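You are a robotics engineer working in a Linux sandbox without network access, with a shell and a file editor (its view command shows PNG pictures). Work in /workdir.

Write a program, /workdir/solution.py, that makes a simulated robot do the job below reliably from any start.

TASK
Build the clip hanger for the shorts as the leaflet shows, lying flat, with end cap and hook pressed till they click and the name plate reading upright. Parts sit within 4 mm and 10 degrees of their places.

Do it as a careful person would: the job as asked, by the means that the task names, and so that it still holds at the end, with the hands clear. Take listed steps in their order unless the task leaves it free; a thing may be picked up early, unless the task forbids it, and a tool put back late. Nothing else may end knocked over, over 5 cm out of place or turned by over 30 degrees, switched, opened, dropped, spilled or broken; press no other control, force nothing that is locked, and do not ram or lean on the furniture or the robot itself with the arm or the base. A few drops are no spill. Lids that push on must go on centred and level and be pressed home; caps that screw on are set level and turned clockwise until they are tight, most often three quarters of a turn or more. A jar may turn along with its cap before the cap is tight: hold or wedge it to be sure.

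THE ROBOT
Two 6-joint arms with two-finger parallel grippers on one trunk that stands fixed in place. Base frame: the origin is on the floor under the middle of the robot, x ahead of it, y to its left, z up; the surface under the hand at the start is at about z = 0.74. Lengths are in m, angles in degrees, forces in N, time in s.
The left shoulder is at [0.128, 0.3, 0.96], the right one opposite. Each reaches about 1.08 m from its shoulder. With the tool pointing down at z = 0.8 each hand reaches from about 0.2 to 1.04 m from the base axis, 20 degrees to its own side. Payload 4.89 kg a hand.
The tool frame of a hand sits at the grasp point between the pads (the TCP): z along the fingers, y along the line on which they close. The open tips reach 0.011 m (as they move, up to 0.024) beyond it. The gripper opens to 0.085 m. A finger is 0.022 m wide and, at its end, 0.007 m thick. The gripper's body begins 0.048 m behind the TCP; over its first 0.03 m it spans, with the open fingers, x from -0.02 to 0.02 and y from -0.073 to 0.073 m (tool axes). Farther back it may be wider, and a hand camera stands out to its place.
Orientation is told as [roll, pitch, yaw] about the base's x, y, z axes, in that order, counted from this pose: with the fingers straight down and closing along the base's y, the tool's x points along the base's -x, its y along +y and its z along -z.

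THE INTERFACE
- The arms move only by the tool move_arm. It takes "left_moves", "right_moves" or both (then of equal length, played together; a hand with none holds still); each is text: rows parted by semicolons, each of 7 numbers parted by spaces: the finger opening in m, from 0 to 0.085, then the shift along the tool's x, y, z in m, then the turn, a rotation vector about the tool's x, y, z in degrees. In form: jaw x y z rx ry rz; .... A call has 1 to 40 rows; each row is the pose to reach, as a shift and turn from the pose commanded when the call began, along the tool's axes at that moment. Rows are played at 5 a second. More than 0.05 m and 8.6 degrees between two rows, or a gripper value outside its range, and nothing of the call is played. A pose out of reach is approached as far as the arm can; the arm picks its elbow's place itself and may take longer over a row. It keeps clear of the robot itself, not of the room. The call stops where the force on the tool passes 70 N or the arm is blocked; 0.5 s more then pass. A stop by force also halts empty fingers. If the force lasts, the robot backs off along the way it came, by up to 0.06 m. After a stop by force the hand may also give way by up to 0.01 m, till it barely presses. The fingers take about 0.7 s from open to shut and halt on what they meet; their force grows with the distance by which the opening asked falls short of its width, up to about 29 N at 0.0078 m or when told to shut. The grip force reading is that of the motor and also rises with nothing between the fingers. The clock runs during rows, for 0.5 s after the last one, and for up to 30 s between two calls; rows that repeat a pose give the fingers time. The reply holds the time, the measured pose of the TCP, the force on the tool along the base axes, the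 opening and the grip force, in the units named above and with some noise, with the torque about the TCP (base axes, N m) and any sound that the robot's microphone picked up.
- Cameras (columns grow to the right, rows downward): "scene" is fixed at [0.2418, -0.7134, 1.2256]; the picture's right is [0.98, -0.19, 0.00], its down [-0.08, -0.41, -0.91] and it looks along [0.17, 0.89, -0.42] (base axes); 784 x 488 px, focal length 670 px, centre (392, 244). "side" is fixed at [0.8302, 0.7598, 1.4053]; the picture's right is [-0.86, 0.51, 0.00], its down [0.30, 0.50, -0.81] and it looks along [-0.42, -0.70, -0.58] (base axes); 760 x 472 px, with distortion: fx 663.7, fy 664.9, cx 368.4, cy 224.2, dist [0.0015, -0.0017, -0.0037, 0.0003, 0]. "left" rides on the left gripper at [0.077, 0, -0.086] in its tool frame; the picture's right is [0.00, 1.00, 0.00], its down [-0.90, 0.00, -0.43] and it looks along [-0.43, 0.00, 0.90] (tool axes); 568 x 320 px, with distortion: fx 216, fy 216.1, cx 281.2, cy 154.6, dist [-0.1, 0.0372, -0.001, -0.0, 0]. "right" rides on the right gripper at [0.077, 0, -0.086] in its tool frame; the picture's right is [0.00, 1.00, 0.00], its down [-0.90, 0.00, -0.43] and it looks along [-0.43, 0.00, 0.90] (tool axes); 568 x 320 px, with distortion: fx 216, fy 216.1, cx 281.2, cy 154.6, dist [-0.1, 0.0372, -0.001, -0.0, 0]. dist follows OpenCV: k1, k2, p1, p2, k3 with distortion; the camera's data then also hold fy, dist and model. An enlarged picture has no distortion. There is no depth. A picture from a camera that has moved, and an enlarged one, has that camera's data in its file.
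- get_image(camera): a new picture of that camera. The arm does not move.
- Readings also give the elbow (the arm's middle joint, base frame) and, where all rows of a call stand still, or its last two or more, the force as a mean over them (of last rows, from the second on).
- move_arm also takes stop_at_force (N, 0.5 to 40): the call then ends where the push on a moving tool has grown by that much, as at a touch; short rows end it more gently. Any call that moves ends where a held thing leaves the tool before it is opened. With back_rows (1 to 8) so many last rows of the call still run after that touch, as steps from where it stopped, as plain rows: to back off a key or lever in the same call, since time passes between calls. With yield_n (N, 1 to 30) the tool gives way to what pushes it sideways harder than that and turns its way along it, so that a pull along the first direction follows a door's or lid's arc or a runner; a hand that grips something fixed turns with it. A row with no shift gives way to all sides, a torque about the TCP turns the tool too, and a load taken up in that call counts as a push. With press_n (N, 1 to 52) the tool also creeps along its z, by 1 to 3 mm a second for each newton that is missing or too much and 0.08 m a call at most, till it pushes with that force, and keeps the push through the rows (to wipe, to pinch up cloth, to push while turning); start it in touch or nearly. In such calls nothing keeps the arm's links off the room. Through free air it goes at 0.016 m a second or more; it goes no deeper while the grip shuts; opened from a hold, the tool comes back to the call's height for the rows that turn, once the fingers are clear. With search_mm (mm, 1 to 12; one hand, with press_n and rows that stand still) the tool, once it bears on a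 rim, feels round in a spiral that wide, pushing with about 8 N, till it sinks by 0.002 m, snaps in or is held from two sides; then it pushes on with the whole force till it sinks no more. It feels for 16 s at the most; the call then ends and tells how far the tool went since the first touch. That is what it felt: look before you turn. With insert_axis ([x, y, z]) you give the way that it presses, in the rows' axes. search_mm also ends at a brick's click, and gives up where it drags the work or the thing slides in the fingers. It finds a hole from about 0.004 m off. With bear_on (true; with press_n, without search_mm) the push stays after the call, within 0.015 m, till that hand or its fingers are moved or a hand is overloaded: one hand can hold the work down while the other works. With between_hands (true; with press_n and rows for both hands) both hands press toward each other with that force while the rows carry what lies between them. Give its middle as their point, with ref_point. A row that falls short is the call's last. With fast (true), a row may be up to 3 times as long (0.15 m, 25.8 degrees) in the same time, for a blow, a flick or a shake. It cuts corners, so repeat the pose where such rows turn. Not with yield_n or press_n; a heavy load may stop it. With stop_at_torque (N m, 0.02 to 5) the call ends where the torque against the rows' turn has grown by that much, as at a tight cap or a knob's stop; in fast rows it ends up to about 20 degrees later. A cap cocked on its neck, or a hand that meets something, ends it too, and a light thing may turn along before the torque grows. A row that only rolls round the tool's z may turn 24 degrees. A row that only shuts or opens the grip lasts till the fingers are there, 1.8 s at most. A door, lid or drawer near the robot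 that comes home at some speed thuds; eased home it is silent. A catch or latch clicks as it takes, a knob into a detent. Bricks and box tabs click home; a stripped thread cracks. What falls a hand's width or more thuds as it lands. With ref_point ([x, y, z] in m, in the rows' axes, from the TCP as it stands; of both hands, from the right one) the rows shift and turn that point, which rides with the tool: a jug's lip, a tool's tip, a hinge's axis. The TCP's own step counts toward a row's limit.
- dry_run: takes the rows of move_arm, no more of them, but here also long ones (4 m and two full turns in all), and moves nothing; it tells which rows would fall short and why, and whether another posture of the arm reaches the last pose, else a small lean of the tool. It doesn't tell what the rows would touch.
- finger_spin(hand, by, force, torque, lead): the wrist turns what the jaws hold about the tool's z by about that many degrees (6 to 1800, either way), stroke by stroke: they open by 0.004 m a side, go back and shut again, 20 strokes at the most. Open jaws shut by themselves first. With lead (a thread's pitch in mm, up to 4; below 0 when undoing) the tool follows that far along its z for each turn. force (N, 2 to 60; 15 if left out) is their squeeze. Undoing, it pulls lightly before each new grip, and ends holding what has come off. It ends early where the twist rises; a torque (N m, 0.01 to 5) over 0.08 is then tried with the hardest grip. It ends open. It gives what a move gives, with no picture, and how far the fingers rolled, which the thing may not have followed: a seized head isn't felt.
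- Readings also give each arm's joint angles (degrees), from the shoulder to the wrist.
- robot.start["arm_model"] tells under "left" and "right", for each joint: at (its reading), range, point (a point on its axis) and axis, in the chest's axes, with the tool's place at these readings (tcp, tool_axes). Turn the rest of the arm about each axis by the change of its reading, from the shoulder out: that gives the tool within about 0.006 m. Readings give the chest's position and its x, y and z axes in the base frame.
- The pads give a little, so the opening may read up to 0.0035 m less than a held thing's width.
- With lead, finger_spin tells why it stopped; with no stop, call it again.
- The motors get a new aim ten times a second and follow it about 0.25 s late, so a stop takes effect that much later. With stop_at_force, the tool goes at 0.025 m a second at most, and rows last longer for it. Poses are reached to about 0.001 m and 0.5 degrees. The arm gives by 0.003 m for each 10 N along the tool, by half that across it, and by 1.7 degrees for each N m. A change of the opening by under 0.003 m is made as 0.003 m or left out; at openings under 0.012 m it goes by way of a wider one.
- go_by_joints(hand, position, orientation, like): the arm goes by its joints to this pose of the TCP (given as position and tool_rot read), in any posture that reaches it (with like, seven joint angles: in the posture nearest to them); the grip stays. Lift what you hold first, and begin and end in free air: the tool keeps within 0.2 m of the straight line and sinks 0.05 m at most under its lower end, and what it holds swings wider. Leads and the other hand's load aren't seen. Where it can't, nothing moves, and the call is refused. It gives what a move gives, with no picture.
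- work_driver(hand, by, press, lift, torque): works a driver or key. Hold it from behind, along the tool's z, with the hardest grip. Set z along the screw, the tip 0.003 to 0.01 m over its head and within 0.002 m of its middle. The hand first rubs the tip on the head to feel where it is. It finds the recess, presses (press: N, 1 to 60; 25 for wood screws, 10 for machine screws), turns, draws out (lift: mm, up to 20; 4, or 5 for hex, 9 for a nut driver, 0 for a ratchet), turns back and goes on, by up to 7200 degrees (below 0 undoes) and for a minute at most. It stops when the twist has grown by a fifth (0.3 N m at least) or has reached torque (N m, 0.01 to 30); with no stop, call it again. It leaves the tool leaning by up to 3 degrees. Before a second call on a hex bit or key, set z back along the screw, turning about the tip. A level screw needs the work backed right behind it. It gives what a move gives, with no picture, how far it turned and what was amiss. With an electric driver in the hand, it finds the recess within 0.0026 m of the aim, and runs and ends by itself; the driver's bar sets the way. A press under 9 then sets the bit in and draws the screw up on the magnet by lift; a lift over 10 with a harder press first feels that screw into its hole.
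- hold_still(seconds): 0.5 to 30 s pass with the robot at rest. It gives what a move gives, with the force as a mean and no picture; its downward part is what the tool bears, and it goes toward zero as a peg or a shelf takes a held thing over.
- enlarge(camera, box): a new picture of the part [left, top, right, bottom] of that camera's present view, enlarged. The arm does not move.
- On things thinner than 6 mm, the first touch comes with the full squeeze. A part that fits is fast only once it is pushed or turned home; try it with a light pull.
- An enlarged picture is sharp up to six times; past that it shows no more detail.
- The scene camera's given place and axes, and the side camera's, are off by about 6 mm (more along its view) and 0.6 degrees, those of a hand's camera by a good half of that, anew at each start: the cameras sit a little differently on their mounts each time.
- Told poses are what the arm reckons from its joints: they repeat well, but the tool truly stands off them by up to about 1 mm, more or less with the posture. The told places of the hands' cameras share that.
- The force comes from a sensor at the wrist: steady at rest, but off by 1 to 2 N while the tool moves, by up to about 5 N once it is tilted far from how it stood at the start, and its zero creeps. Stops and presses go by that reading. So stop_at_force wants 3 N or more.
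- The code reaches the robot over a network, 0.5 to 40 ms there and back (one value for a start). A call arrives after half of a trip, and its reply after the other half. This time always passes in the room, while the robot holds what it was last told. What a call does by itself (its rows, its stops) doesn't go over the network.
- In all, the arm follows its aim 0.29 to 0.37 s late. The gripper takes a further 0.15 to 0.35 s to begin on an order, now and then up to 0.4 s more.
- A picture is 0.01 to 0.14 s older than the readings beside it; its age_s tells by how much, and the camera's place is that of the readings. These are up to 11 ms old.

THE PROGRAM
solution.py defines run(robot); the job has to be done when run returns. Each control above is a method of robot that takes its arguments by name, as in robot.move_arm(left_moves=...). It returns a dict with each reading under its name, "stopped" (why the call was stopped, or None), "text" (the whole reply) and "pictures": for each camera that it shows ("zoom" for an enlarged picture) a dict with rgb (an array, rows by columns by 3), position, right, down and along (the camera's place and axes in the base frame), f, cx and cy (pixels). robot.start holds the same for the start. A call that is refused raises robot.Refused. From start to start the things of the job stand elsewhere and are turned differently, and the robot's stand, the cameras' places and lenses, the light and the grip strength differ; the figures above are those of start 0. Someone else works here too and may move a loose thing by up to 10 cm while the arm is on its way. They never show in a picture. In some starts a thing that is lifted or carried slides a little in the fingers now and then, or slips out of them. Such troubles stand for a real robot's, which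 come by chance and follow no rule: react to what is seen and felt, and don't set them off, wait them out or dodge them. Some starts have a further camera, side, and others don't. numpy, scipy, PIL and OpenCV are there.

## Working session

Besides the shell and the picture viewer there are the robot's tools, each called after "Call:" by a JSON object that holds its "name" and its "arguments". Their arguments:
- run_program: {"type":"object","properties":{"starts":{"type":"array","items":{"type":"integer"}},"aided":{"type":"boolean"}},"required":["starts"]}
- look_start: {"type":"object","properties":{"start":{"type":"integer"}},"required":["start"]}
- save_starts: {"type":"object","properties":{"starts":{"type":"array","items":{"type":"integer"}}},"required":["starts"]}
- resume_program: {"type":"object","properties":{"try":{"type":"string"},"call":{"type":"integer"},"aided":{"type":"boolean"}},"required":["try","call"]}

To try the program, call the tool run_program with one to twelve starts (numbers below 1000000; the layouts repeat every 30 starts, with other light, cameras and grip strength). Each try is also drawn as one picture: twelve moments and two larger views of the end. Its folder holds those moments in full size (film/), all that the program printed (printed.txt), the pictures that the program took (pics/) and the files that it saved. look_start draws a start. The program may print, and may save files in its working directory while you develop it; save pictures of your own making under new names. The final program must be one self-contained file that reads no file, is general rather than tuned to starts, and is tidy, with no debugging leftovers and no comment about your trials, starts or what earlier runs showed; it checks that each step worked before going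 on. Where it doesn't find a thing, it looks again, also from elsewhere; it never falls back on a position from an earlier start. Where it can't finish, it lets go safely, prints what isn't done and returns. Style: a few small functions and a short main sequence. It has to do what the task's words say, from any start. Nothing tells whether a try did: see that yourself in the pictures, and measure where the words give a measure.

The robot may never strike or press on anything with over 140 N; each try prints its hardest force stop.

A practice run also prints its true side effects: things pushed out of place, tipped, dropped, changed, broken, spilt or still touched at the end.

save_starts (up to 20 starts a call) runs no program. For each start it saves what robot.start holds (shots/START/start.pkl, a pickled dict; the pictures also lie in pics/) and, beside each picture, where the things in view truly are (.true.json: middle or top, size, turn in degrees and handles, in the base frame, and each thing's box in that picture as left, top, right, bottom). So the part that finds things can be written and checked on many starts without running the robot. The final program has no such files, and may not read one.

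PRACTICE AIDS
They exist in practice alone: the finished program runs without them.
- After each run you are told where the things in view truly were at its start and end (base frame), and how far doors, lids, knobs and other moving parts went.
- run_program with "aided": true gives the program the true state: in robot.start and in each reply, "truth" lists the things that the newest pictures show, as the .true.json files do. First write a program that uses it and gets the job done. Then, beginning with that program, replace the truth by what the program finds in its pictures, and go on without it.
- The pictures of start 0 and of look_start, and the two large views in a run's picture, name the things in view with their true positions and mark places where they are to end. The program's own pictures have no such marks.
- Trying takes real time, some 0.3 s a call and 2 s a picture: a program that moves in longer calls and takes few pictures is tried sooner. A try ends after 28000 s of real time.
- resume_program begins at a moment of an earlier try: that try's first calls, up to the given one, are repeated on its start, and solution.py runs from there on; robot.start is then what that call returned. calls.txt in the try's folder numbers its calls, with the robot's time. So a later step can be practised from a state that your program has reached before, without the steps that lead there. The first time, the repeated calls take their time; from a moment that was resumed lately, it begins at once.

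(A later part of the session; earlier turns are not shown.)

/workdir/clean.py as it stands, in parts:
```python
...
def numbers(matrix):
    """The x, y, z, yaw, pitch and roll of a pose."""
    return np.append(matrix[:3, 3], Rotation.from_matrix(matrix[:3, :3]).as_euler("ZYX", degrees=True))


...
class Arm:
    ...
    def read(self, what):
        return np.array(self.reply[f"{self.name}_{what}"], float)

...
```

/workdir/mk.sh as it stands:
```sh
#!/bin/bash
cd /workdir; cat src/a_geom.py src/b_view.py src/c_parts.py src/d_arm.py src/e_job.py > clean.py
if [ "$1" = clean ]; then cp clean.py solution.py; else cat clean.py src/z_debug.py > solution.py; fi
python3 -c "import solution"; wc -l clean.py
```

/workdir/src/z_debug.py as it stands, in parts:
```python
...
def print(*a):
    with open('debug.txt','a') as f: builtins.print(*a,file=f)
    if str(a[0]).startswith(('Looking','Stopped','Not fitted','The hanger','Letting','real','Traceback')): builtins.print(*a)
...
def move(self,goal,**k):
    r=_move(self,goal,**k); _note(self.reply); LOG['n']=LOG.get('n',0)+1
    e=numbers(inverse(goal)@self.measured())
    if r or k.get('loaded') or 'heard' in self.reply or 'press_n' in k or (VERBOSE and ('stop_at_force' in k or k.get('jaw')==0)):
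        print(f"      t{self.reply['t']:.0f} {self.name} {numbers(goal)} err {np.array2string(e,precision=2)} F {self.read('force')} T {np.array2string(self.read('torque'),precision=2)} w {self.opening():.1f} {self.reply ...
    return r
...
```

```bash
cd /workdir; for d in runs/032_*; do echo == $d; awk '/^press_hook/{p=1} /^set_in name/{p=0} p' $d/debug.txt | grep -E "snap|right \[" | cut -c1-200; done; awk '/^press_hook/{p=1} /^set_in name/{p=0} p' runs/032_start105/debug.txt | cut -c1-200; echo; for d in runs/032_*; do echo == $d; awk '/^press_cap/{p=1} /^set_in cube/{p=0} p' $d/debug.txt | grep -E "snap" | cut -c1-200; done
```

```text
== runs/032_start102
      t399 right [534.6 -22.7 752.6  -0.1 -35.   -0. ] err [ 0.22 -0.35  0.1   0.15 -0.1  -0.09] F [-1.1 -0.2 -1.4] T [-0.04 -0.24 -0.01] w 34.9  
      t401 right [539.1 -22.7 752.6  -0.1 -35.   -0. ] err [ 0.44 -0.14  0.07  0.15 -0.1  -0.09] F [-1.6 -0.3 -1.8] T [-0.04 -0.31 -0.01] w 34.9  
      t418 left [609.1 -22.8 749.7  -0.1   4.   -0. ] err [ 6.39  0.77  1.32  0.09 -1.1   0.09] F [18.5  1.  -3.3] T [-0.06 -0.29 -0.01] w 4.8 snap 
== runs/032_start104
      t408 right [534.2 -22.9 752.6  -0.1 -35.   -0. ] err [-0.24 -0.2  -0.23 -0.09  0.1   0.23] F [-0.9  0.1  0.4] T [-0.03 -0.09  0.04] w 35.1  
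      t410 right [538.7 -22.9 752.6  -0.1 -35.   -0. ] err [-0.38 -0.68 -0.26  0.15  0.1  -0.19] F [-1.5  0.2  0.2] T [-0.07 -0.17  0.03] w 35.1  
      t427 left [609.  -23.  749.7  -0.1   4.   -0. ] err [ 6.28  0.44  1.91 -0.11 -1.2   0.01] F [18.   0.6 -3.4] T [ 0.06 -0.34  0.01] w 4.8 snap 
== runs/032_start105
      t458 right [685.4 -72.5 753.4   0.1 -35.   -0. ] err [ 0.04  0.06  0.3  -0.    0.1   0.1 ] F [-1.6 -0.3  0.6] T [ 0.03 -0.18  0.1 ] w 34.7  
      t460 right [689.9 -72.5 753.4   0.1 -35.   -0. ] err [-0.21 -0.05  0.47 -0.    0.1   0.1 ] F [-1.   0.8  0. ] T [-0.1  -0.17 -0.01] w 34.7  
      t478 left [759.8 -72.4 749.8   0.1   4.   -0. ] err [ 6.31  1.58  1.41  0.3  -1.2   0.08] F [18.1  1.7 -2.8] T [-0.08 -0.5   0.03] w 4.7 snap 
== runs/032_start106
      t516 right [434.2 -72.5 753.4  -0.1 -35.   -0. ] err [ 0.44  0.35 -0.33 -0.29 -0.2   0.1 ] F [-3.  -3.6 -1.4] T [ 0.36 -0.47  0.32] w 34.9  
      t517 right [438.7 -72.6 753.4  -0.1 -35.   -0. ] err [ 0.33  0.16 -0.13 -0.29 -0.2   0.1 ] F [-3.2 -3.5 -2.2] T [ 0.35 -0.53  0.32] w 34.9  
      t534 left [508.2 -72.7 750.2  -0.1   4.   -0. ] err [ 6.82  0.59  1.56  0.25 -1.    0.08] F [18.9 -0.2 -3.4] T [ 0.02 -0.37 -0.03] w 4.8 snap 
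== runs/032_start135
      t451 right [683.  -72.5 752.5  -0.  -35.   -0. ] err [-0.24 -0.12 -0.63 -0.32 -0.1  -0.02] F [ 0.8  0.4 -0.7] T [-0.06  0.02 -0.05] w 35.5  
      t453 right [687.5 -72.5 752.5  -0.  -35.   -0. ] err [ 0.04 -0.29 -0.59  0.09 -0.1   0.26] F [ 0.4  0.7 -0.8] T [-0.08 -0.03 -0.07] w 35.5  
      t470 left [757.  -72.5 749.9  -0.    4.   -0. ] err [ 5.73  1.35  1.58  0.31 -0.8   0.08] F [18.5 -0.2 -3.1] T [ 0.06 -0.3   0.03] w 4.8 snap 
== runs/032_start90
      t392 right [433.8  77.7 752.3  -0.1 -35.   -0. ] err [-0.34 -0.09 -0.22 -0.1  -0.   -0.07] F [-0.6  0.   1.9] T [ 0.04  0.08 -0.02] w 35.2  
      t394 right [438.3  77.7 752.3  -0.1 -35.   -0. ] err [-0.4   0.11 -0.31 -0.1  -0.   -0.07] F [-0.4 -0.2  1.7] T [0.07 0.09 0.  ] w 35.2  
      t412 left [506.3  77.6 749.2  -0.1   4.   -0. ] err [ 6.88  0.28  1.76  0.08 -1.1  -0.21] F [20.2  1.4 -3.7] T [-0.07 -0.3  -0.01] w 4.8 snap 
== runs/032_start92
      t500 right [483.4  28.7 753.7  -0.1 -35.   -0. ] err [ 0.64 -0.21 -0.51 -0.1   0.1  -0.07] F [-0.1  0.5  0. ] T [-0.05  0.08 -0.01] w 35.6  
      t502 right [487.9  28.7 753.7  -0.1 -35.   -0. ] err [ 0.28 -0.2  -0.5  -0.1   0.1  -0.07] F [-0.5  0.4 -0.1] T [-0.04  0.01  0.  ] w 35.6  
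      t519 left [557.5  28.6 750.6  -0.1   4.   -0. ] err [ 6.6   0.62  2.54 -0.13 -1.2  -0.29] F [20.3  1.  -3.7] T [-0.09 -0.47  0.07] w 4.7 snap 
== runs/032_start94
      t410 right [585.  -71.4 753.7   0.1 -35.   -0. ] err [ 0.59  0.41 -0.32 -0.1   0.2   0.03] F [-1.3 -1.2 -0.2] T [ 0.16 -0.13  0.11] w 35.7  
      t412 right [589.5 -71.4 753.7   0.1 -35.   -0. ] err [ 0.08  0.82  0.28  0.06 -0.2  -0.15] F [-2.  -2.1 -0.8] T [ 0.26 -0.25  0.18] w 35.7  
      t428 left [658.9 -71.2 750.    0.1   4.   -0. ] err [ 6.97  0.6   2.07  0.28 -0.9  -0.22] F [19.1 -0.8 -3.5] T [-0.04 -0.42  0.04] w 4.9 snap 
== runs/032_start95
      t398 right [434.9 -21.6 752.2  -0.  -35.   -0. ] err [-0.58  0.3   0.05  0.11  0.1  -0.03] F [0.8 0.4 0.5] T [-0.06  0.13  0.01] w 35.2  
      t399 right [439.4 -21.6 752.2  -0.  -35.   -0. ] err [-0.09 -0.49 -0.3   0.11  0.1  -0.03] F [0.6 1.  1.2] T [-0.12  0.17 -0.03] w 35.2  
      t417 left [506.6 -21.7 749.   -0.    4.   -0. ] err [ 7.57  0.41  2.5   0.23 -1.5  -0.12] F [20.9  1.8 -2.9] T [-0.07 -0.46 -0.03] w 4.8 snap 
== runs/032_start96
      t499 right [483.4 -70.6 752.5  -0.6 -35.   -0. ] err [ 0.45  0.31  0.31 -0.06 -0.   -0.15] F [0.4 0.6 3.8] T [-0.06  0.37 -0.02] w 34.6  
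      t500 right [487.9 -70.7 752.5  -0.6 -35.   -0. ] err [ 0.   -0.13  0.59  0.02  0.1  -0.09] F [0.2 0.4 3.6] T [-0.04  0.33 -0.01] w 34.9  
      t517 left [558.  -71.4 749.8  -0.6   4.   -0. ] err [ 6.51  0.02  1.73  0.32 -1.   -0.22] F [17.9  0.3 -3.9] T [-0.07 -0.42 -0.01] w 4.7 snap 
== runs/032_start97
      t519 right [433.7  28.7 752.2   0.3 -35.   -0. ] err [-0.11 -0.16 -0.35 -0.3  -0.2  -0.01] F [ 1.4 -0.9 -0.6] T [0.14 0.07 0.08] w 34.9  
      t520 right [438.2  28.7 752.2   0.3 -35.   -0. ] err [-0.07 -0.31 -0.41  0.19 -0.1  -0.06] F [ 1.3 -0.6 -1.2] T [0.12 0.02 0.04] w 34.9  
      t538 left [508.1  29.1 748.6   0.3   4.   -0. ] err [ 7.04  0.2   2.37  0.04 -1.1  -0.  ] F [19.4  3.  -1.4] T [-0.29 -0.29  0.02] w 4.8 snap 
== runs/032_start99
      t385 right [434.2 -20.9 751.9   0.2 -35.    0. ] err [-0.36 -0.26 -0.09 -0.12  0.2  -0.19] F [ 2.  -0.4 -0.6] T [0.05 0.19 0.07] w 35.0  
      t386 right [438.7 -20.9 751.9   0.2 -35.    0. ] err [-0.04 -0.37 -0.68 -0.12  0.2  -0.19] F [ 1.9 -0.3 -0.6] T [0.04 0.16 0.06] w 35.0  
      t403 left [508.4 -20.7 748.5   0.2   4.    0. ] err [ 6.87  0.26  2.16  0.05 -1.2  -0.  ] F [20.2 -0.5 -2. ] T [ 0.14 -0.25  0.01] w 4.9 snap 
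press_hook hook t=421/385
  find frame (left) pic 48 sc 0.92 ag 1.00 [691.4 -72.5 754.6   0.1  -0.   -0. ] 0.96 | true [691. -73. 754.] yaw -90.0 tilt 90 z [746. 762.] | seat err 
  find cube (left) pic 49 sc 0.92 ag 1.00 [751.7 -71.7 754.6  90.6   0.   -0. ] 1.00 | true [751. -72. 754.] yaw 91.0 tilt 90 z [746. 762.] | seat err [0.8 0.7 0.5]
  find hook (left) pic 51 sc 0.92 ag 1.00 [784.1 170.4 756.6   0.    0.   -0. ] 0.85 [784.1 170.3 757.1   0.    0.2   0.1] 0.85 | true [785. 170. 756.] yaw -90.0 tilt 90 z [751. 761.] | seat err 
      t446 left [776.3 170.4 752.1   0.    4.   -0. ] err [ 0.29  0.24 -0.37 -0.    0.1   0.  ] F [-0.4  1.2  0.7] T [-0.15 -0.08  0.01] w 21.5  
      t448 left [776.3 170.4 752.1   0.    4.   -0. ] err [ 0.29  0.24 -0.37 -0.    0.1   0.  ] F [-0.6  1.1  1. ] T [-0.14 -0.11  0.02] w 4.7  
      t458 right [685.4 -72.5 753.4   0.1 -35.   -0. ] err [ 0.04  0.06  0.3  -0.    0.1   0.1 ] F [-1.6 -0.3  0.6] T [ 0.03 -0.18  0.1 ] w 34.7  
      t460 right [689.9 -72.5 753.4   0.1 -35.   -0. ] err [-0.21 -0.05  0.47 -0.    0.1   0.1 ] F [-1.   0.8  0. ] T [-0.1  -0.17 -0.01] w 34.7  
      t463 left [810.8 -72.3 749.8   0.1   4.   -0. ] err [ 0.21 -0.13  0.52 -0.    0.1   0.  ] F [-0.9  0.9  0.6] T [-0.1  -0.15  0.  ] w 4.7  
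      t467 left [778.8 -72.3 749.8   0.1   4.   -0. ] err [ 0.61 -0.23 -0.05 -0.    0.2   0.1 ] F [-0.4  1.2  0.7] T [-0.16 -0.06  0.  ] w 4.7  
      t468 left [775.8 -72.3 749.8   0.1   4.   -0. ] err [ 0.1   0.37  0.01 -0.    0.2   0.1 ] F [-0.4  0.7 -0.3] T [-0.11 -0.11  0.  ] w 4.7  
      t469 left [773.8 -72.3 749.8   0.1   4.   -0. ] err [ 0.05  0.58  0.   -0.    0.1   0.1 ] F [ 0.8  0.8 -0.2] T [-0.12 -0.1   0.  ] w 4.7  
      t471 left [771.8 -72.3 749.8   0.1   4.   -0. ] err [ 1.09  0.28 -0.03  0.1   0.    0.09] F [1.9 1.7 0.1] T [-0.13 -0.12 -0.02] w 4.7  
      t472 left [769.8 -72.3 749.8   0.1   4.   -0. ] err [ 2.2   0.48  0.24  0.1  -0.3   0.09] F [ 6.1  1.8 -0.2] T [-0.12 -0.12 -0.02] w 4.7  
      t473 left [767.8 -72.3 749.8   0.1   4.   -0. ] err [ 2.87  0.88  0.48  0.2  -0.5   0.09] F [10.   1.1 -0.6] T [-0.13 -0.15  0.01] w 4.7  
      t474 left [765.8 -72.4 749.8   0.1   4.   -0. ] err [ 4.39  0.78  0.89  0.2  -0.6   0.09] F [12.3  1.4 -1. ] T [-0.11 -0.2   0.  ] w 4.7  
      t476 left [763.8 -72.4 749.8   0.1   4.   -0. ] err [ 5.37  0.98  1.55  0.2  -0.9   0.09] F [14.4  1.6 -1.6] T [-0.13 -0.32 -0.02] w 4.7  
      t477 left [761.8 -72.4 749.8   0.1   4.   -0. ] err [ 5.78  1.18  1.18  0.2  -1.1   0.09] F [17.   1.1 -2.1] T [-0.1  -0.42 -0.01] w 4.7  
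      t478 left [759.8 -72.4 749.8   0.1   4.   -0. ] err [ 6.31  1.58  1.41  0.3  -1.2   0.08] F [18.1  1.7 -2.8] T [-0.08 -0.5   0.03] w 4.7 snap 
      t480 left [771.8 -72.3 749.8   0.1   4.   -0. ] err [-0.18  0.08 -0.12  0.1  -0.3   0.09] F [-0.2  1.  -1.6] T [-0.13 -0.28  0.01] w 4.7  

== runs/032_start102
      t316 left [500.4 138.5 748.7  90.    0.   -0. ] err [ 3.57  0.15 -0.2   0.05 -0.3   0.  ] F [-0.2 11.1 -0.6] T [ 0.1  -0.01  0.02] w 15.1 snap 
== runs/032_start104
      t325 left [500.5 135.9 749.3  89.9   0.   -0. ] err [ 4.51  0.06 -0.8  -0.08 -0.7   0.1 ] F [ 0.3 12.6  0.1] T [0.15 0.   0.05] w 15.6 snap 
== runs/032_start105
      t375 left [650.3  86.7 749.6  90.1   0.   -0. ] err [ 4.1  -1.15 -0.6   0.19 -0.4  -0.2 ] F [-0.4 13.7 -0.3] T [-0.03 -0.01 -0.05] w 15.2 snap 
== runs/032_start106
      t434 left [400.   88.5 750.5  90.1   0.   -0. ] err [ 3.5  -0.05 -0.6   0.01 -0.7  -0.2 ] F [-0.1 10.2 -1.9] T [ 0.24  0.05 -0.06] w 15.5 snap 
== runs/032_start135
      t369 left [648.7  88.  749.3  90.   -0.   -0. ] err [ 3.75 -0.09 -0.2   0.01 -0.7   0.  ] F [ 0.  10.1 -0.9] T [ 0.17 -0.01  0.03] w 15.6 snap 
== runs/032_start90
      t310 left [399.3 238.8 748.8  90.1   0.   -0. ] err [ 3.49 -0.1   0.1   0.13 -0.9  -0.1 ] F [ 0.7 11.6 -0.4] T [0.15 0.09 0.04] w 15.7 snap 
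== runs/032_start92
      t420 left [449.7 190.8 749.4  90.    0.   -0. ] err [ 2.72 -0.1  -0.7   0.16 -0.7   0.1 ] F [-0.3 11.   0.1] T [ 0.09 -0.02 -0.04] w 15.5 snap 
== runs/032_start94
      t328 left [550.1  89.  750.2  90.1  -0.   -0. ] err [ 3.84 -0.47 -0.8   0.25 -0.6   0.1 ] F [ 0.3 11.8  0.2] T [0.12 0.07 0.  ] w 15.6 snap 
== runs/032_start95
      t316 left [400.  138.5 748.7  90.1   0.   -0. ] err [ 3.48  0.08 -0.1   0.17 -0.6   0.  ] F [ 0.1 13.9 -0.1] T [ 0.06 -0.02  0.01] w 15.1 snap 
== runs/032_start96
      t419 left [450.5  89.2 749.3  89.7   0.   -0. ] err [ 4.08  0.05 -0.7  -0.12 -0.4  -0.1 ] F [ 0.3 13.6 -0.5] T [0.1  0.01 0.03] w 15.5 snap 
== runs/032_start97
      t438 left [399.1 189.1 748.7  90.2  -0.   -0. ] err [ 3.46  0.43 -0.8   0.06 -0.5   0.1 ] F [-0.5 14.5  2.7] T [-0.01 -0.05 -0.01] w 15.7 snap 
== runs/032_start99
      t304 left [399.4 140.7 748.5  90.2  -0.   -0. ] err [ 2.99  0.15 -0.6   0.09 -0.4  -0.2 ] F [ 0.2 10.1 -1. ] T [ 0.17  0.06 -0.03] w 15.2 snap 
```

```bash
cd /workdir && python3 - <<'EOF'
p='src/z_debug.py'; s=open(p).read()
s=s.replace("    if r or k.get('loaded')","""    if not k.get('loaded') and 'press_n' not in k and (np.linalg.norm(self.read('force'))>5 or (k.get('rest',1) and np.linalg.norm(e[:3])>2.5 and not r)):
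        print(f"   AUDIT t{self.reply['t']:.0f} {self.name} {numbers(goal)} err {e} F {self.read('force')} T {np.array2string(self.read('torque'),precision=2)} {k} {traceback.extract_stack()[-3].name}/{traceback.extract_stack()[-2].name} | {self.reply['text'][:120]!r}")
    if r or k.get('loaded')""")
open(p,'w').write(s)
EOF
./mk.sh
```

```text
881 clean.py
```

Call:
{"name": "run_program", "arguments": {"starts": [121,123,128,130,131,133,137,138,139,134,124,127], "aided": true}}

```text
start 121: the program ran to its end; ended at 521 s after 275 calls; force stops 0; side effects: none; picture: runs/033_start121/film.png
truly, at the start (base frame, m): waistband clip middle [0.433, 0.311, 0.754], turned -167.0 degrees; waistband clip middle [0.389, -0.377, 0.752], turned -42.0 degrees; non-slip sleeve middle [0.367, 0.01, 0.754], turned 176.0 degrees; hanger rod middle [0.312, -0.039, 0.759], turned -180.0 degrees; size cube middle [0.46, -0.26, 0.754], turned -90.0 degrees; name plate middle [0.539, -0.333, 0.752], turned 133.0 degrees; rod end cap middle [0.372, 0.23, 0.753], turned 90.0 degrees; swivel hook middle [0.584, 0.22, 0.756], turned -90.0 degrees; clip hanger leaflet middle [0.815, 0.003, 0.873], turned -89.0 degrees; wooden hanger frame middle [0.49, -0.02, 0.754], turned -90.0 degrees; green project board middle [0.482, -0.02, 0.75], turned -90.0 degrees
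truly, at the end (base frame, m): waistband clip middle [0.439, 0.1, 0.754], turned -90.0 degrees; waistband clip middle [0.438, -0.145, 0.754], turned -90.0 degrees; non-slip sleeve middle [0.448, -0.022, 0.754], turned -8.0 degrees; hanger rod middle [0.449, -0.025, 0.753], turned 180.0 degrees; size cube middle [0.548, -0.023, 0.754], turned -90.0 degrees; name plate middle [0.51, -0.024, 0.763], turned -90.0 degrees; rod end cap middle [0.45, 0.141, 0.753], turned 0.0 degrees; swivel hook middle [0.58, -0.024, 0.754], turned -90.0 degrees
Looking again: the right clip is off its place
The hanger is built.
real 847 moves 208 pics 56

start 123: the program ran to its end; ended at 932 s after 485 calls; force stops 0; side effects: none; picture: runs/033_start123/film.png
truly, at the start (base frame, m): waistband clip middle [0.65, 0.167, 0.754], turned -15.0 degrees; waistband clip middle [0.513, -0.199, 0.754], turned -33.0 degrees; non-slip sleeve middle [0.367, 0.06, 0.754], turned -176.0 degrees; hanger rod middle [0.312, 0.01, 0.759], turned -180.0 degrees; size cube middle [0.46, -0.21, 0.754], turned -90.0 degrees; name plate middle [0.507, -0.305, 0.752], turned 16.0 degrees; rod end cap middle [0.372, 0.28, 0.753], turned 90.0 degrees; swivel hook middle [0.584, 0.27, 0.756], turned -90.0 degrees; clip hanger leaflet middle [0.825, 0.029, 0.873], turned -94.0 degrees; wooden hanger frame middle [0.49, 0.03, 0.754], turned -90.0 degrees; green project board middle [0.482, 0.03, 0.75], turned -90.0 degrees
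truly, at the end (base frame, m): waistband clip middle [0.448, 0.229, 0.754], turned 178.0 degrees; waistband clip middle [0.395, 0.15, 0.754], turned 178.0 degrees; non-slip sleeve middle [0.514, 0.146, 0.754], turned 139.0 degrees; hanger rod middle [0.479, 0.326, 0.753], turned -118.0 degrees; size cube middle [0.584, -0.036, 0.754], turned 175.0 degrees; name plate middle [0.558, -0.127, 0.752], turned 18.0 degrees; rod end cap middle [0.457, 0.462, 0.753], turned 88.0 degrees; swivel hook middle [0.686, 0.442, 0.754], turned -103.0 degrees; wooden hanger frame middle [0.509, 0.452, 0.754], turned -86.0 degrees; green project board middle [0.558, 0.209, 0.75], turned -94.0 degrees
Looking again: the right hand missed its grip
Looking again: the rod is not where it was
Looking again: the right hand missed its grip
Looking again: the part does not go in
Looking again: the rod is not where it was
Looking again: the right hand missed its grip
Looking again: the rod is not where it was
Looking again: the right hand missed its grip
Looking again: the rod is not where it was
Looking again: the frame is not where it was
Looking again: the left hand missed its grip
Looking again: the left hand missed its grip
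Not fitted: sleeve, right clip, left clip, rod, end cap, cube, hook, name plate
real 1550 moves 353 pics 114

start 128: the program ran to its end; ended at 511 s after 275 calls; force stops 0; side effects: none; picture: runs/033_start128/film.png
truly, at the start (base frame, m): waistband clip middle [0.321, 0.245, 0.754], turned 78.0 degrees; waistband clip middle [0.518, -0.263, 0.754], turned 106.0 degrees; non-slip sleeve middle [0.367, 0.06, 0.754], turned -179.0 degrees; hanger rod middle [0.312, 0.01, 0.759], turned -180.0 degrees; size cube middle [0.46, -0.21, 0.754], turned -90.0 degrees; name plate middle [0.643, -0.174, 0.752], turned 15.0 degrees; rod end cap middle [0.372, 0.28, 0.753], turned 90.0 degrees; swivel hook middle [0.584, 0.27, 0.756], turned -90.0 degrees; wooden hanger frame middle [0.49, 0.03, 0.754], turned -90.0 degrees; green project board middle [0.482, 0.03, 0.75], turned -90.0 degrees; clip hanger leaflet middle [0.813, 0.061, 0.873], turned -89.0 degrees
truly, at the end (base frame, m): waistband clip middle [0.439, 0.151, 0.754], turned -90.0 degrees; waistband clip middle [0.438, -0.094, 0.754], turned -90.0 degrees; non-slip sleeve middle [0.448, 0.028, 0.754], turned -8.0 degrees; hanger rod middle [0.449, 0.026, 0.753], turned -180.0 degrees; size cube middle [0.548, 0.029, 0.754], turned 90.0 degrees; name plate middle [0.51, 0.029, 0.763], turned -90.0 degrees; rod end cap middle [0.449, 0.192, 0.753], turned 0.0 degrees; swivel hook middle [0.58, 0.028, 0.754], turned -90.0 degrees
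Looking again: the right clip is off its place
The hanger is built.
real 850 moves 208 pics 56

start 130: the program ran to its end; ended at 459 s after 252 calls; force stops 0; side effects: none; picture: runs/033_start130/film.png
truly, at the start (base frame, m): waistband clip middle [0.374, 0.336, 0.752], turned -35.0 degrees; waistband clip middle [0.469, -0.204, 0.754], turned -94.0 degrees; non-slip sleeve middle [0.367, 0.01, 0.754], turned 177.0 degrees; hanger rod middle [0.312, -0.04, 0.759], turned -180.0 degrees; size cube middle [0.46, -0.26, 0.754], turned -90.0 degrees; name plate middle [0.552, -0.232, 0.752], turned -123.0 degrees; rod end cap middle [0.372, 0.23, 0.753], turned 90.0 degrees; swivel hook middle [0.584, 0.22, 0.756], turned -90.0 degrees; clip hanger leaflet middle [0.823, -0.036, 0.873], turned -89.0 degrees; wooden hanger frame middle [0.49, -0.02, 0.754], turned -90.0 degrees; green project board middle [0.482, -0.02, 0.75], turned -90.0 degrees
truly, at the end (base frame, m): waistband clip middle [0.439, 0.1, 0.754], turned -90.0 degrees; waistband clip middle [0.437, -0.144, 0.754], turned -90.0 degrees; non-slip sleeve middle [0.448, -0.022, 0.754], turned -8.0 degrees; hanger rod middle [0.448, -0.024, 0.753], turned 180.0 degrees; size cube middle [0.547, -0.023, 0.754], turned -90.0 degrees; name plate middle [0.51, -0.021, 0.763], turned -90.0 degrees; rod end cap middle [0.45, 0.142, 0.753], turned 4.0 degrees; swivel hook middle [0.58, -0.023, 0.754], turned -90.0 degrees
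The hanger is built.
real 727 moves 193 pics 49

start 131: the program ran to its end; ended at 516 s after 276 calls; force stops 0; side effects: none; picture: runs/033_start131/film.png
truly, at the start (base frame, m): waistband clip middle [0.382, 0.187, 0.754], turned 4.0 degrees; waistband clip middle [0.55, -0.209, 0.754], turned 134.0 degrees; non-slip sleeve middle [0.317, 0.01, 0.754], turned 179.0 degrees; hanger rod middle [0.262, -0.04, 0.759], turned -180.0 degrees; size cube middle [0.41, -0.26, 0.754], turned -90.0 degrees; name plate middle [0.36, -0.274, 0.752], turned 155.0 degrees; rod end cap middle [0.322, 0.23, 0.753], turned 90.0 degrees; swivel hook middle [0.534, 0.22, 0.756], turned -90.0 degrees; wooden hanger frame middle [0.44, -0.02, 0.754], turned -90.0 degrees; green project board middle [0.432, -0.02, 0.75], turned -90.0 degrees; clip hanger leaflet middle [0.762, 0.039, 0.873], turned -92.0 degrees
truly, at the end (base frame, m): waistband clip middle [0.388, 0.1, 0.754], turned -90.0 degrees; waistband clip middle [0.388, -0.144, 0.754], turned -90.0 degrees; non-slip sleeve middle [0.398, -0.022, 0.754], turned 0.0 degrees; hanger rod middle [0.398, -0.025, 0.753], turned -180.0 degrees; size cube middle [0.497, -0.023, 0.754], turned 90.0 degrees; name plate middle [0.46, -0.023, 0.763], turned -90.0 degrees; rod end cap middle [0.398, 0.141, 0.753], turned 0.0 degrees; swivel hook middle [0.53, -0.023, 0.754], turned -90.0 degrees
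Looking again: the cube is not where it was
The hanger is built.
real 825 moves 209 pics 56

start 133: the program ran to its end; ended at 514 s after 273 calls; force stops 0; side effects: none; picture: runs/033_start133/film.png
truly, at the start (base frame, m): waistband clip middle [0.436, 0.291, 0.754], turned 58.0 degrees; waistband clip middle [0.644, -0.189, 0.754], turned -21.0 degrees; non-slip sleeve middle [0.367, 0.01, 0.754], turned 175.0 degrees; hanger rod middle [0.312, -0.04, 0.759], turned -180.0 degrees; size cube middle [0.46, -0.26, 0.754], turned -90.0 degrees; name plate middle [0.465, -0.301, 0.752], turned 46.0 degrees; rod end cap middle [0.372, 0.23, 0.753], turned 90.0 degrees; swivel hook middle [0.584, 0.22, 0.756], turned -90.0 degrees; wooden hanger frame middle [0.49, -0.02, 0.754], turned -90.0 degrees; green project board middle [0.482, -0.02, 0.75], turned -90.0 degrees; clip hanger leaflet middle [0.818, -0.034, 0.873], turned -85.0 degrees
truly, at the end (base frame, m): waistband clip middle [0.438, 0.099, 0.754], turned -90.0 degrees; waistband clip middle [0.439, -0.145, 0.754], turned -90.0 degrees; non-slip sleeve middle [0.448, -0.023, 0.754], turned -7.0 degrees; hanger rod middle [0.449, -0.025, 0.753], turned -179.0 degrees; size cube middle [0.548, -0.022, 0.754], turned -90.0 degrees; name plate middle [0.511, -0.022, 0.763], turned -89.0 degrees; rod end cap middle [0.448, 0.141, 0.753], turned 177.0 degrees; swivel hook middle [0.58, -0.022, 0.754], turned -90.0 degrees
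The hanger is built.
real 841 moves 210 pics 50

start 137: the program ran to its end; ended at 496 s after 266 calls; force stops 0; side effects: none; picture: runs/033_start137/film.png
truly, at the start (base frame, m): waistband clip middle [0.348, 0.126, 0.754], turned -42.0 degrees; waistband clip middle [0.564, -0.363, 0.754], turned 138.0 degrees; non-slip sleeve middle [0.367, -0.04, 0.754], turned -179.0 degrees; hanger rod middle [0.312, -0.089, 0.759], turned -180.0 degrees; size cube middle [0.46, -0.31, 0.754], turned -90.0 degrees; name plate middle [0.453, -0.247, 0.752], turned -169.0 degrees; rod end cap middle [0.372, 0.18, 0.753], turned 90.0 degrees; swivel hook middle [0.584, 0.17, 0.756], turned -90.0 degrees; clip hanger leaflet middle [0.802, -0.121, 0.873], turned -90.0 degrees; wooden hanger frame middle [0.49, -0.07, 0.754], turned -90.0 degrees; green project board middle [0.482, -0.07, 0.75], turned -90.0 degrees
truly, at the end (base frame, m): waistband clip middle [0.438, 0.052, 0.754], turned -90.0 degrees; waistband clip middle [0.437, -0.193, 0.754], turned -90.0 degrees; non-slip sleeve middle [0.448, -0.071, 0.754], turned -7.0 degrees; hanger rod middle [0.448, -0.073, 0.753], turned 180.0 degrees; size cube middle [0.547, -0.071, 0.754], turned -90.0 degrees; name plate middle [0.51, -0.071, 0.763], turned -90.0 degrees; rod end cap middle [0.449, 0.093, 0.753], turned 0.0 degrees; swivel hook middle [0.58, -0.072, 0.754], turned -90.0 degrees; blue denim shorts middle [0.516, 0.82, 0.745], its own corners (two of the hem, then the upper outer ends) [[0.754, 1.137, 0.753], [0.754, 0.504, 0.748], [0.275, 0.622, 0.747], [0.276, 1.015, 0.757]], the middle of its top edge [0.275, 0.821, 0.744], 100% lying open
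The hanger is built.
real 810 moves 205 pics 50

start 138: the program ran to its end; ended at 691 s after 354 calls; force stops 0; side effects: none; picture: runs/033_start138/film.png
truly, at the start (base frame, m): waistband clip middle [0.634, 0.322, 0.754], turned -82.0 degrees; waistband clip middle [0.528, -0.298, 0.754], turned 139.0 degrees; non-slip sleeve middle [0.367, 0.06, 0.754], turned -179.0 degrees; hanger rod middle [0.312, 0.01, 0.759], turned -180.0 degrees; size cube middle [0.46, -0.21, 0.754], turned -90.0 degrees; name plate middle [0.432, -0.296, 0.752], turned -174.0 degrees; rod end cap middle [0.372, 0.28, 0.753], turned 90.0 degrees; swivel hook middle [0.584, 0.27, 0.756], turned -90.0 degrees; wooden hanger frame middle [0.49, 0.03, 0.754], turned -90.0 degrees; green project board middle [0.482, 0.03, 0.75], turned -90.0 degrees; clip hanger leaflet middle [0.818, -0.011, 0.873], turned -85.0 degrees
truly, at the end (base frame, m): waistband clip middle [0.439, 0.151, 0.754], turned 90.0 degrees; waistband clip middle [0.439, -0.094, 0.754], turned -90.0 degrees; non-slip sleeve middle [0.449, 0.028, 0.754], turned -6.0 degrees; hanger rod middle [0.449, 0.026, 0.753], turned -180.0 degrees; size cube middle [0.548, 0.028, 0.754], turned 90.0 degrees; name plate middle [0.511, 0.029, 0.763], turned -90.0 degrees; rod end cap middle [0.449, 0.192, 0.753], turned 0.0 degrees; swivel hook middle [0.581, 0.028, 0.754], turned -90.0 degrees
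Looking again: the right hand lost its load
Looking again: the right hand lost its load
Looking again: the left hand lost its load
The hanger is built.
real 1030 moves 259 pics 73

start 139: the program ran to its end; ended at 561 s after 301 calls; force stops 0; side effects: none; picture: runs/033_start139/film.png
truly, at the start (base frame, m): waistband clip middle [0.664, 0.126, 0.754], turned 175.0 degrees; waistband clip middle [0.59, -0.294, 0.754], turned -68.0 degrees; non-slip sleeve middle [0.367, 0.01, 0.754], turned -176.0 degrees; hanger rod middle [0.312, -0.04, 0.759], turned -180.0 degrees; size cube middle [0.46, -0.26, 0.754], turned -90.0 degrees; name plate middle [0.428, -0.317, 0.752], turned -47.0 degrees; rod end cap middle [0.372, 0.23, 0.753], turned 90.0 degrees; swivel hook middle [0.584, 0.22, 0.756], turned -90.0 degrees; wooden hanger frame middle [0.49, -0.02, 0.754], turned -90.0 degrees; green project board middle [0.482, -0.02, 0.75], turned -90.0 degrees; clip hanger leaflet middle [0.819, 0.023, 0.873], turned -93.0 degrees
truly, at the end (base frame, m): waistband clip middle [0.439, 0.101, 0.754], turned -90.0 degrees; waistband clip middle [0.438, -0.143, 0.754], turned -90.0 degrees; non-slip sleeve middle [0.449, -0.021, 0.754], turned -8.0 degrees; hanger rod middle [0.449, -0.024, 0.753], turned -180.0 degrees; size cube middle [0.548, -0.021, 0.754], turned -90.0 degrees; name plate middle [0.511, -0.021, 0.763], turned -90.0 degrees; rod end cap middle [0.45, 0.142, 0.753], turned 0.0 degrees; swivel hook middle [0.581, -0.021, 0.754], turned -90.0 degrees
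Looking again: the right hand did not get where it should: stopped in row 6 (right hand): the force on the tool changed by as much as was asked; the commanded pose now lies on the row's line, as far along as the tool got
The hanger is built.
real 879 moves 228 pics 59

start 134: the program ran to its end; ended at 519 s after 285 calls; force stops 0; side effects: none; picture: runs/033_start134/film.png
truly, at the start (base frame, m): waistband clip middle [0.365, 0.301, 0.754], turned 176.0 degrees; waistband clip middle [0.488, -0.326, 0.754], turned 74.0 degrees; non-slip sleeve middle [0.417, 0.01, 0.754], turned 179.0 degrees; hanger rod middle [0.362, -0.04, 0.759], turned -180.0 degrees; size cube middle [0.51, -0.26, 0.754], turned -90.0 degrees; name plate middle [0.68, -0.282, 0.752], turned 99.0 degrees; rod end cap middle [0.422, 0.23, 0.753], turned 90.0 degrees; swivel hook middle [0.634, 0.22, 0.756], turned -90.0 degrees; clip hanger leaflet middle [0.863, 0.01, 0.873], turned -92.0 degrees; wooden hanger frame middle [0.54, -0.02, 0.754], turned -90.0 degrees; green project board middle [0.532, -0.02, 0.75], turned -90.0 degrees
truly, at the end (base frame, m): waistband clip middle [0.488, 0.099, 0.754], turned -90.0 degrees; waistband clip middle [0.487, -0.145, 0.754], turned -90.0 degrees; non-slip sleeve middle [0.497, -0.023, 0.754], turned -13.0 degrees; hanger rod middle [0.498, -0.025, 0.753], turned 180.0 degrees; size cube middle [0.597, -0.023, 0.754], turned -90.0 degrees; name plate middle [0.559, -0.023, 0.763], turned -90.0 degrees; rod end cap middle [0.499, 0.141, 0.753], turned 6.0 degrees; swivel hook middle [0.629, -0.024, 0.754], turned -90.0 degrees
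Looking again: the right clip is off its place
The hanger is built.
real 850 moves 218 pics 56

start 124: the program ran to its end; ended at 512 s after 274 calls; force stops 0; side effects: none; picture: runs/033_start124/film.png
truly, at the start (base frame, m): waistband clip middle [0.643, 0.261, 0.754], turned 151.0 degrees; waistband clip middle [0.733, -0.199, 0.754], turned -50.0 degrees; non-slip sleeve middle [0.467, -0.04, 0.754], turned 171.0 degrees; hanger rod middle [0.412, -0.09, 0.759], turned -180.0 degrees; size cube middle [0.56, -0.31, 0.754], turned -90.0 degrees; name plate middle [0.693, -0.342, 0.752], turned -120.0 degrees; rod end cap middle [0.472, 0.18, 0.753], turned 90.0 degrees; swivel hook middle [0.684, 0.17, 0.756], turned -90.0 degrees; wooden hanger frame middle [0.59, -0.07, 0.754], turned -90.0 degrees; green project board middle [0.582, -0.07, 0.75], turned -90.0 degrees; clip hanger leaflet middle [0.918, -0.065, 0.873], turned -94.0 degrees
truly, at the end (base frame, m): waistband clip middle [0.539, 0.051, 0.754], turned -90.0 degrees; waistband clip middle [0.538, -0.194, 0.754], turned -90.0 degrees; non-slip sleeve middle [0.548, -0.072, 0.754], turned -6.0 degrees; hanger rod middle [0.549, -0.074, 0.753], turned -180.0 degrees; size cube middle [0.648, -0.072, 0.754], turned 90.0 degrees; name plate middle [0.611, -0.071, 0.763], turned -90.0 degrees; rod end cap middle [0.549, 0.092, 0.753], turned 0.0 degrees; swivel hook middle [0.681, -0.072, 0.754], turned -90.0 degrees
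Looking again: the right hand missed its grip
The hanger is built.
real 844 moves 208 pics 55

start 127: the program ran to its end; ended at 545 s after 309 calls; force stops 0; side effects: none; picture: runs/033_start127/film.png
truly, at the start (base frame, m): waistband clip middle [0.54, 0.152, 0.754], turned 136.0 degrees; waistband clip middle [0.269, -0.271, 0.754], turned -5.0 degrees; non-slip sleeve middle [0.317, 0.06, 0.754], turned -177.0 degrees; hanger rod middle [0.262, 0.01, 0.759], turned -180.0 degrees; size cube middle [0.41, -0.21, 0.754], turned -90.0 degrees; name plate middle [0.352, -0.168, 0.752], turned 95.0 degrees; rod end cap middle [0.322, 0.28, 0.753], turned 90.0 degrees; swivel hook middle [0.534, 0.27, 0.756], turned -90.0 degrees; wooden hanger frame middle [0.44, 0.03, 0.754], turned -90.0 degrees; green project board middle [0.432, 0.03, 0.75], turned -90.0 degrees; clip hanger leaflet middle [0.767, 0.038, 0.873], turned -90.0 degrees
truly, at the end (base frame, m): waistband clip middle [0.388, 0.15, 0.754], turned -90.0 degrees; waistband clip middle [0.388, -0.095, 0.754], turned -90.0 degrees; non-slip sleeve middle [0.398, 0.027, 0.754], turned -8.0 degrees; hanger rod middle [0.399, 0.025, 0.753], turned -180.0 degrees; size cube middle [0.497, 0.028, 0.754], turned -90.0 degrees; name plate middle [0.46, 0.027, 0.763], turned -90.0 degrees; rod end cap middle [0.398, 0.191, 0.753], turned 0.0 degrees; swivel hook middle [0.53, 0.027, 0.754], turned -90.0 degrees
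Looking again: the right hand lost its load
The hanger is built.
real 905 moves 226 pics 55
```

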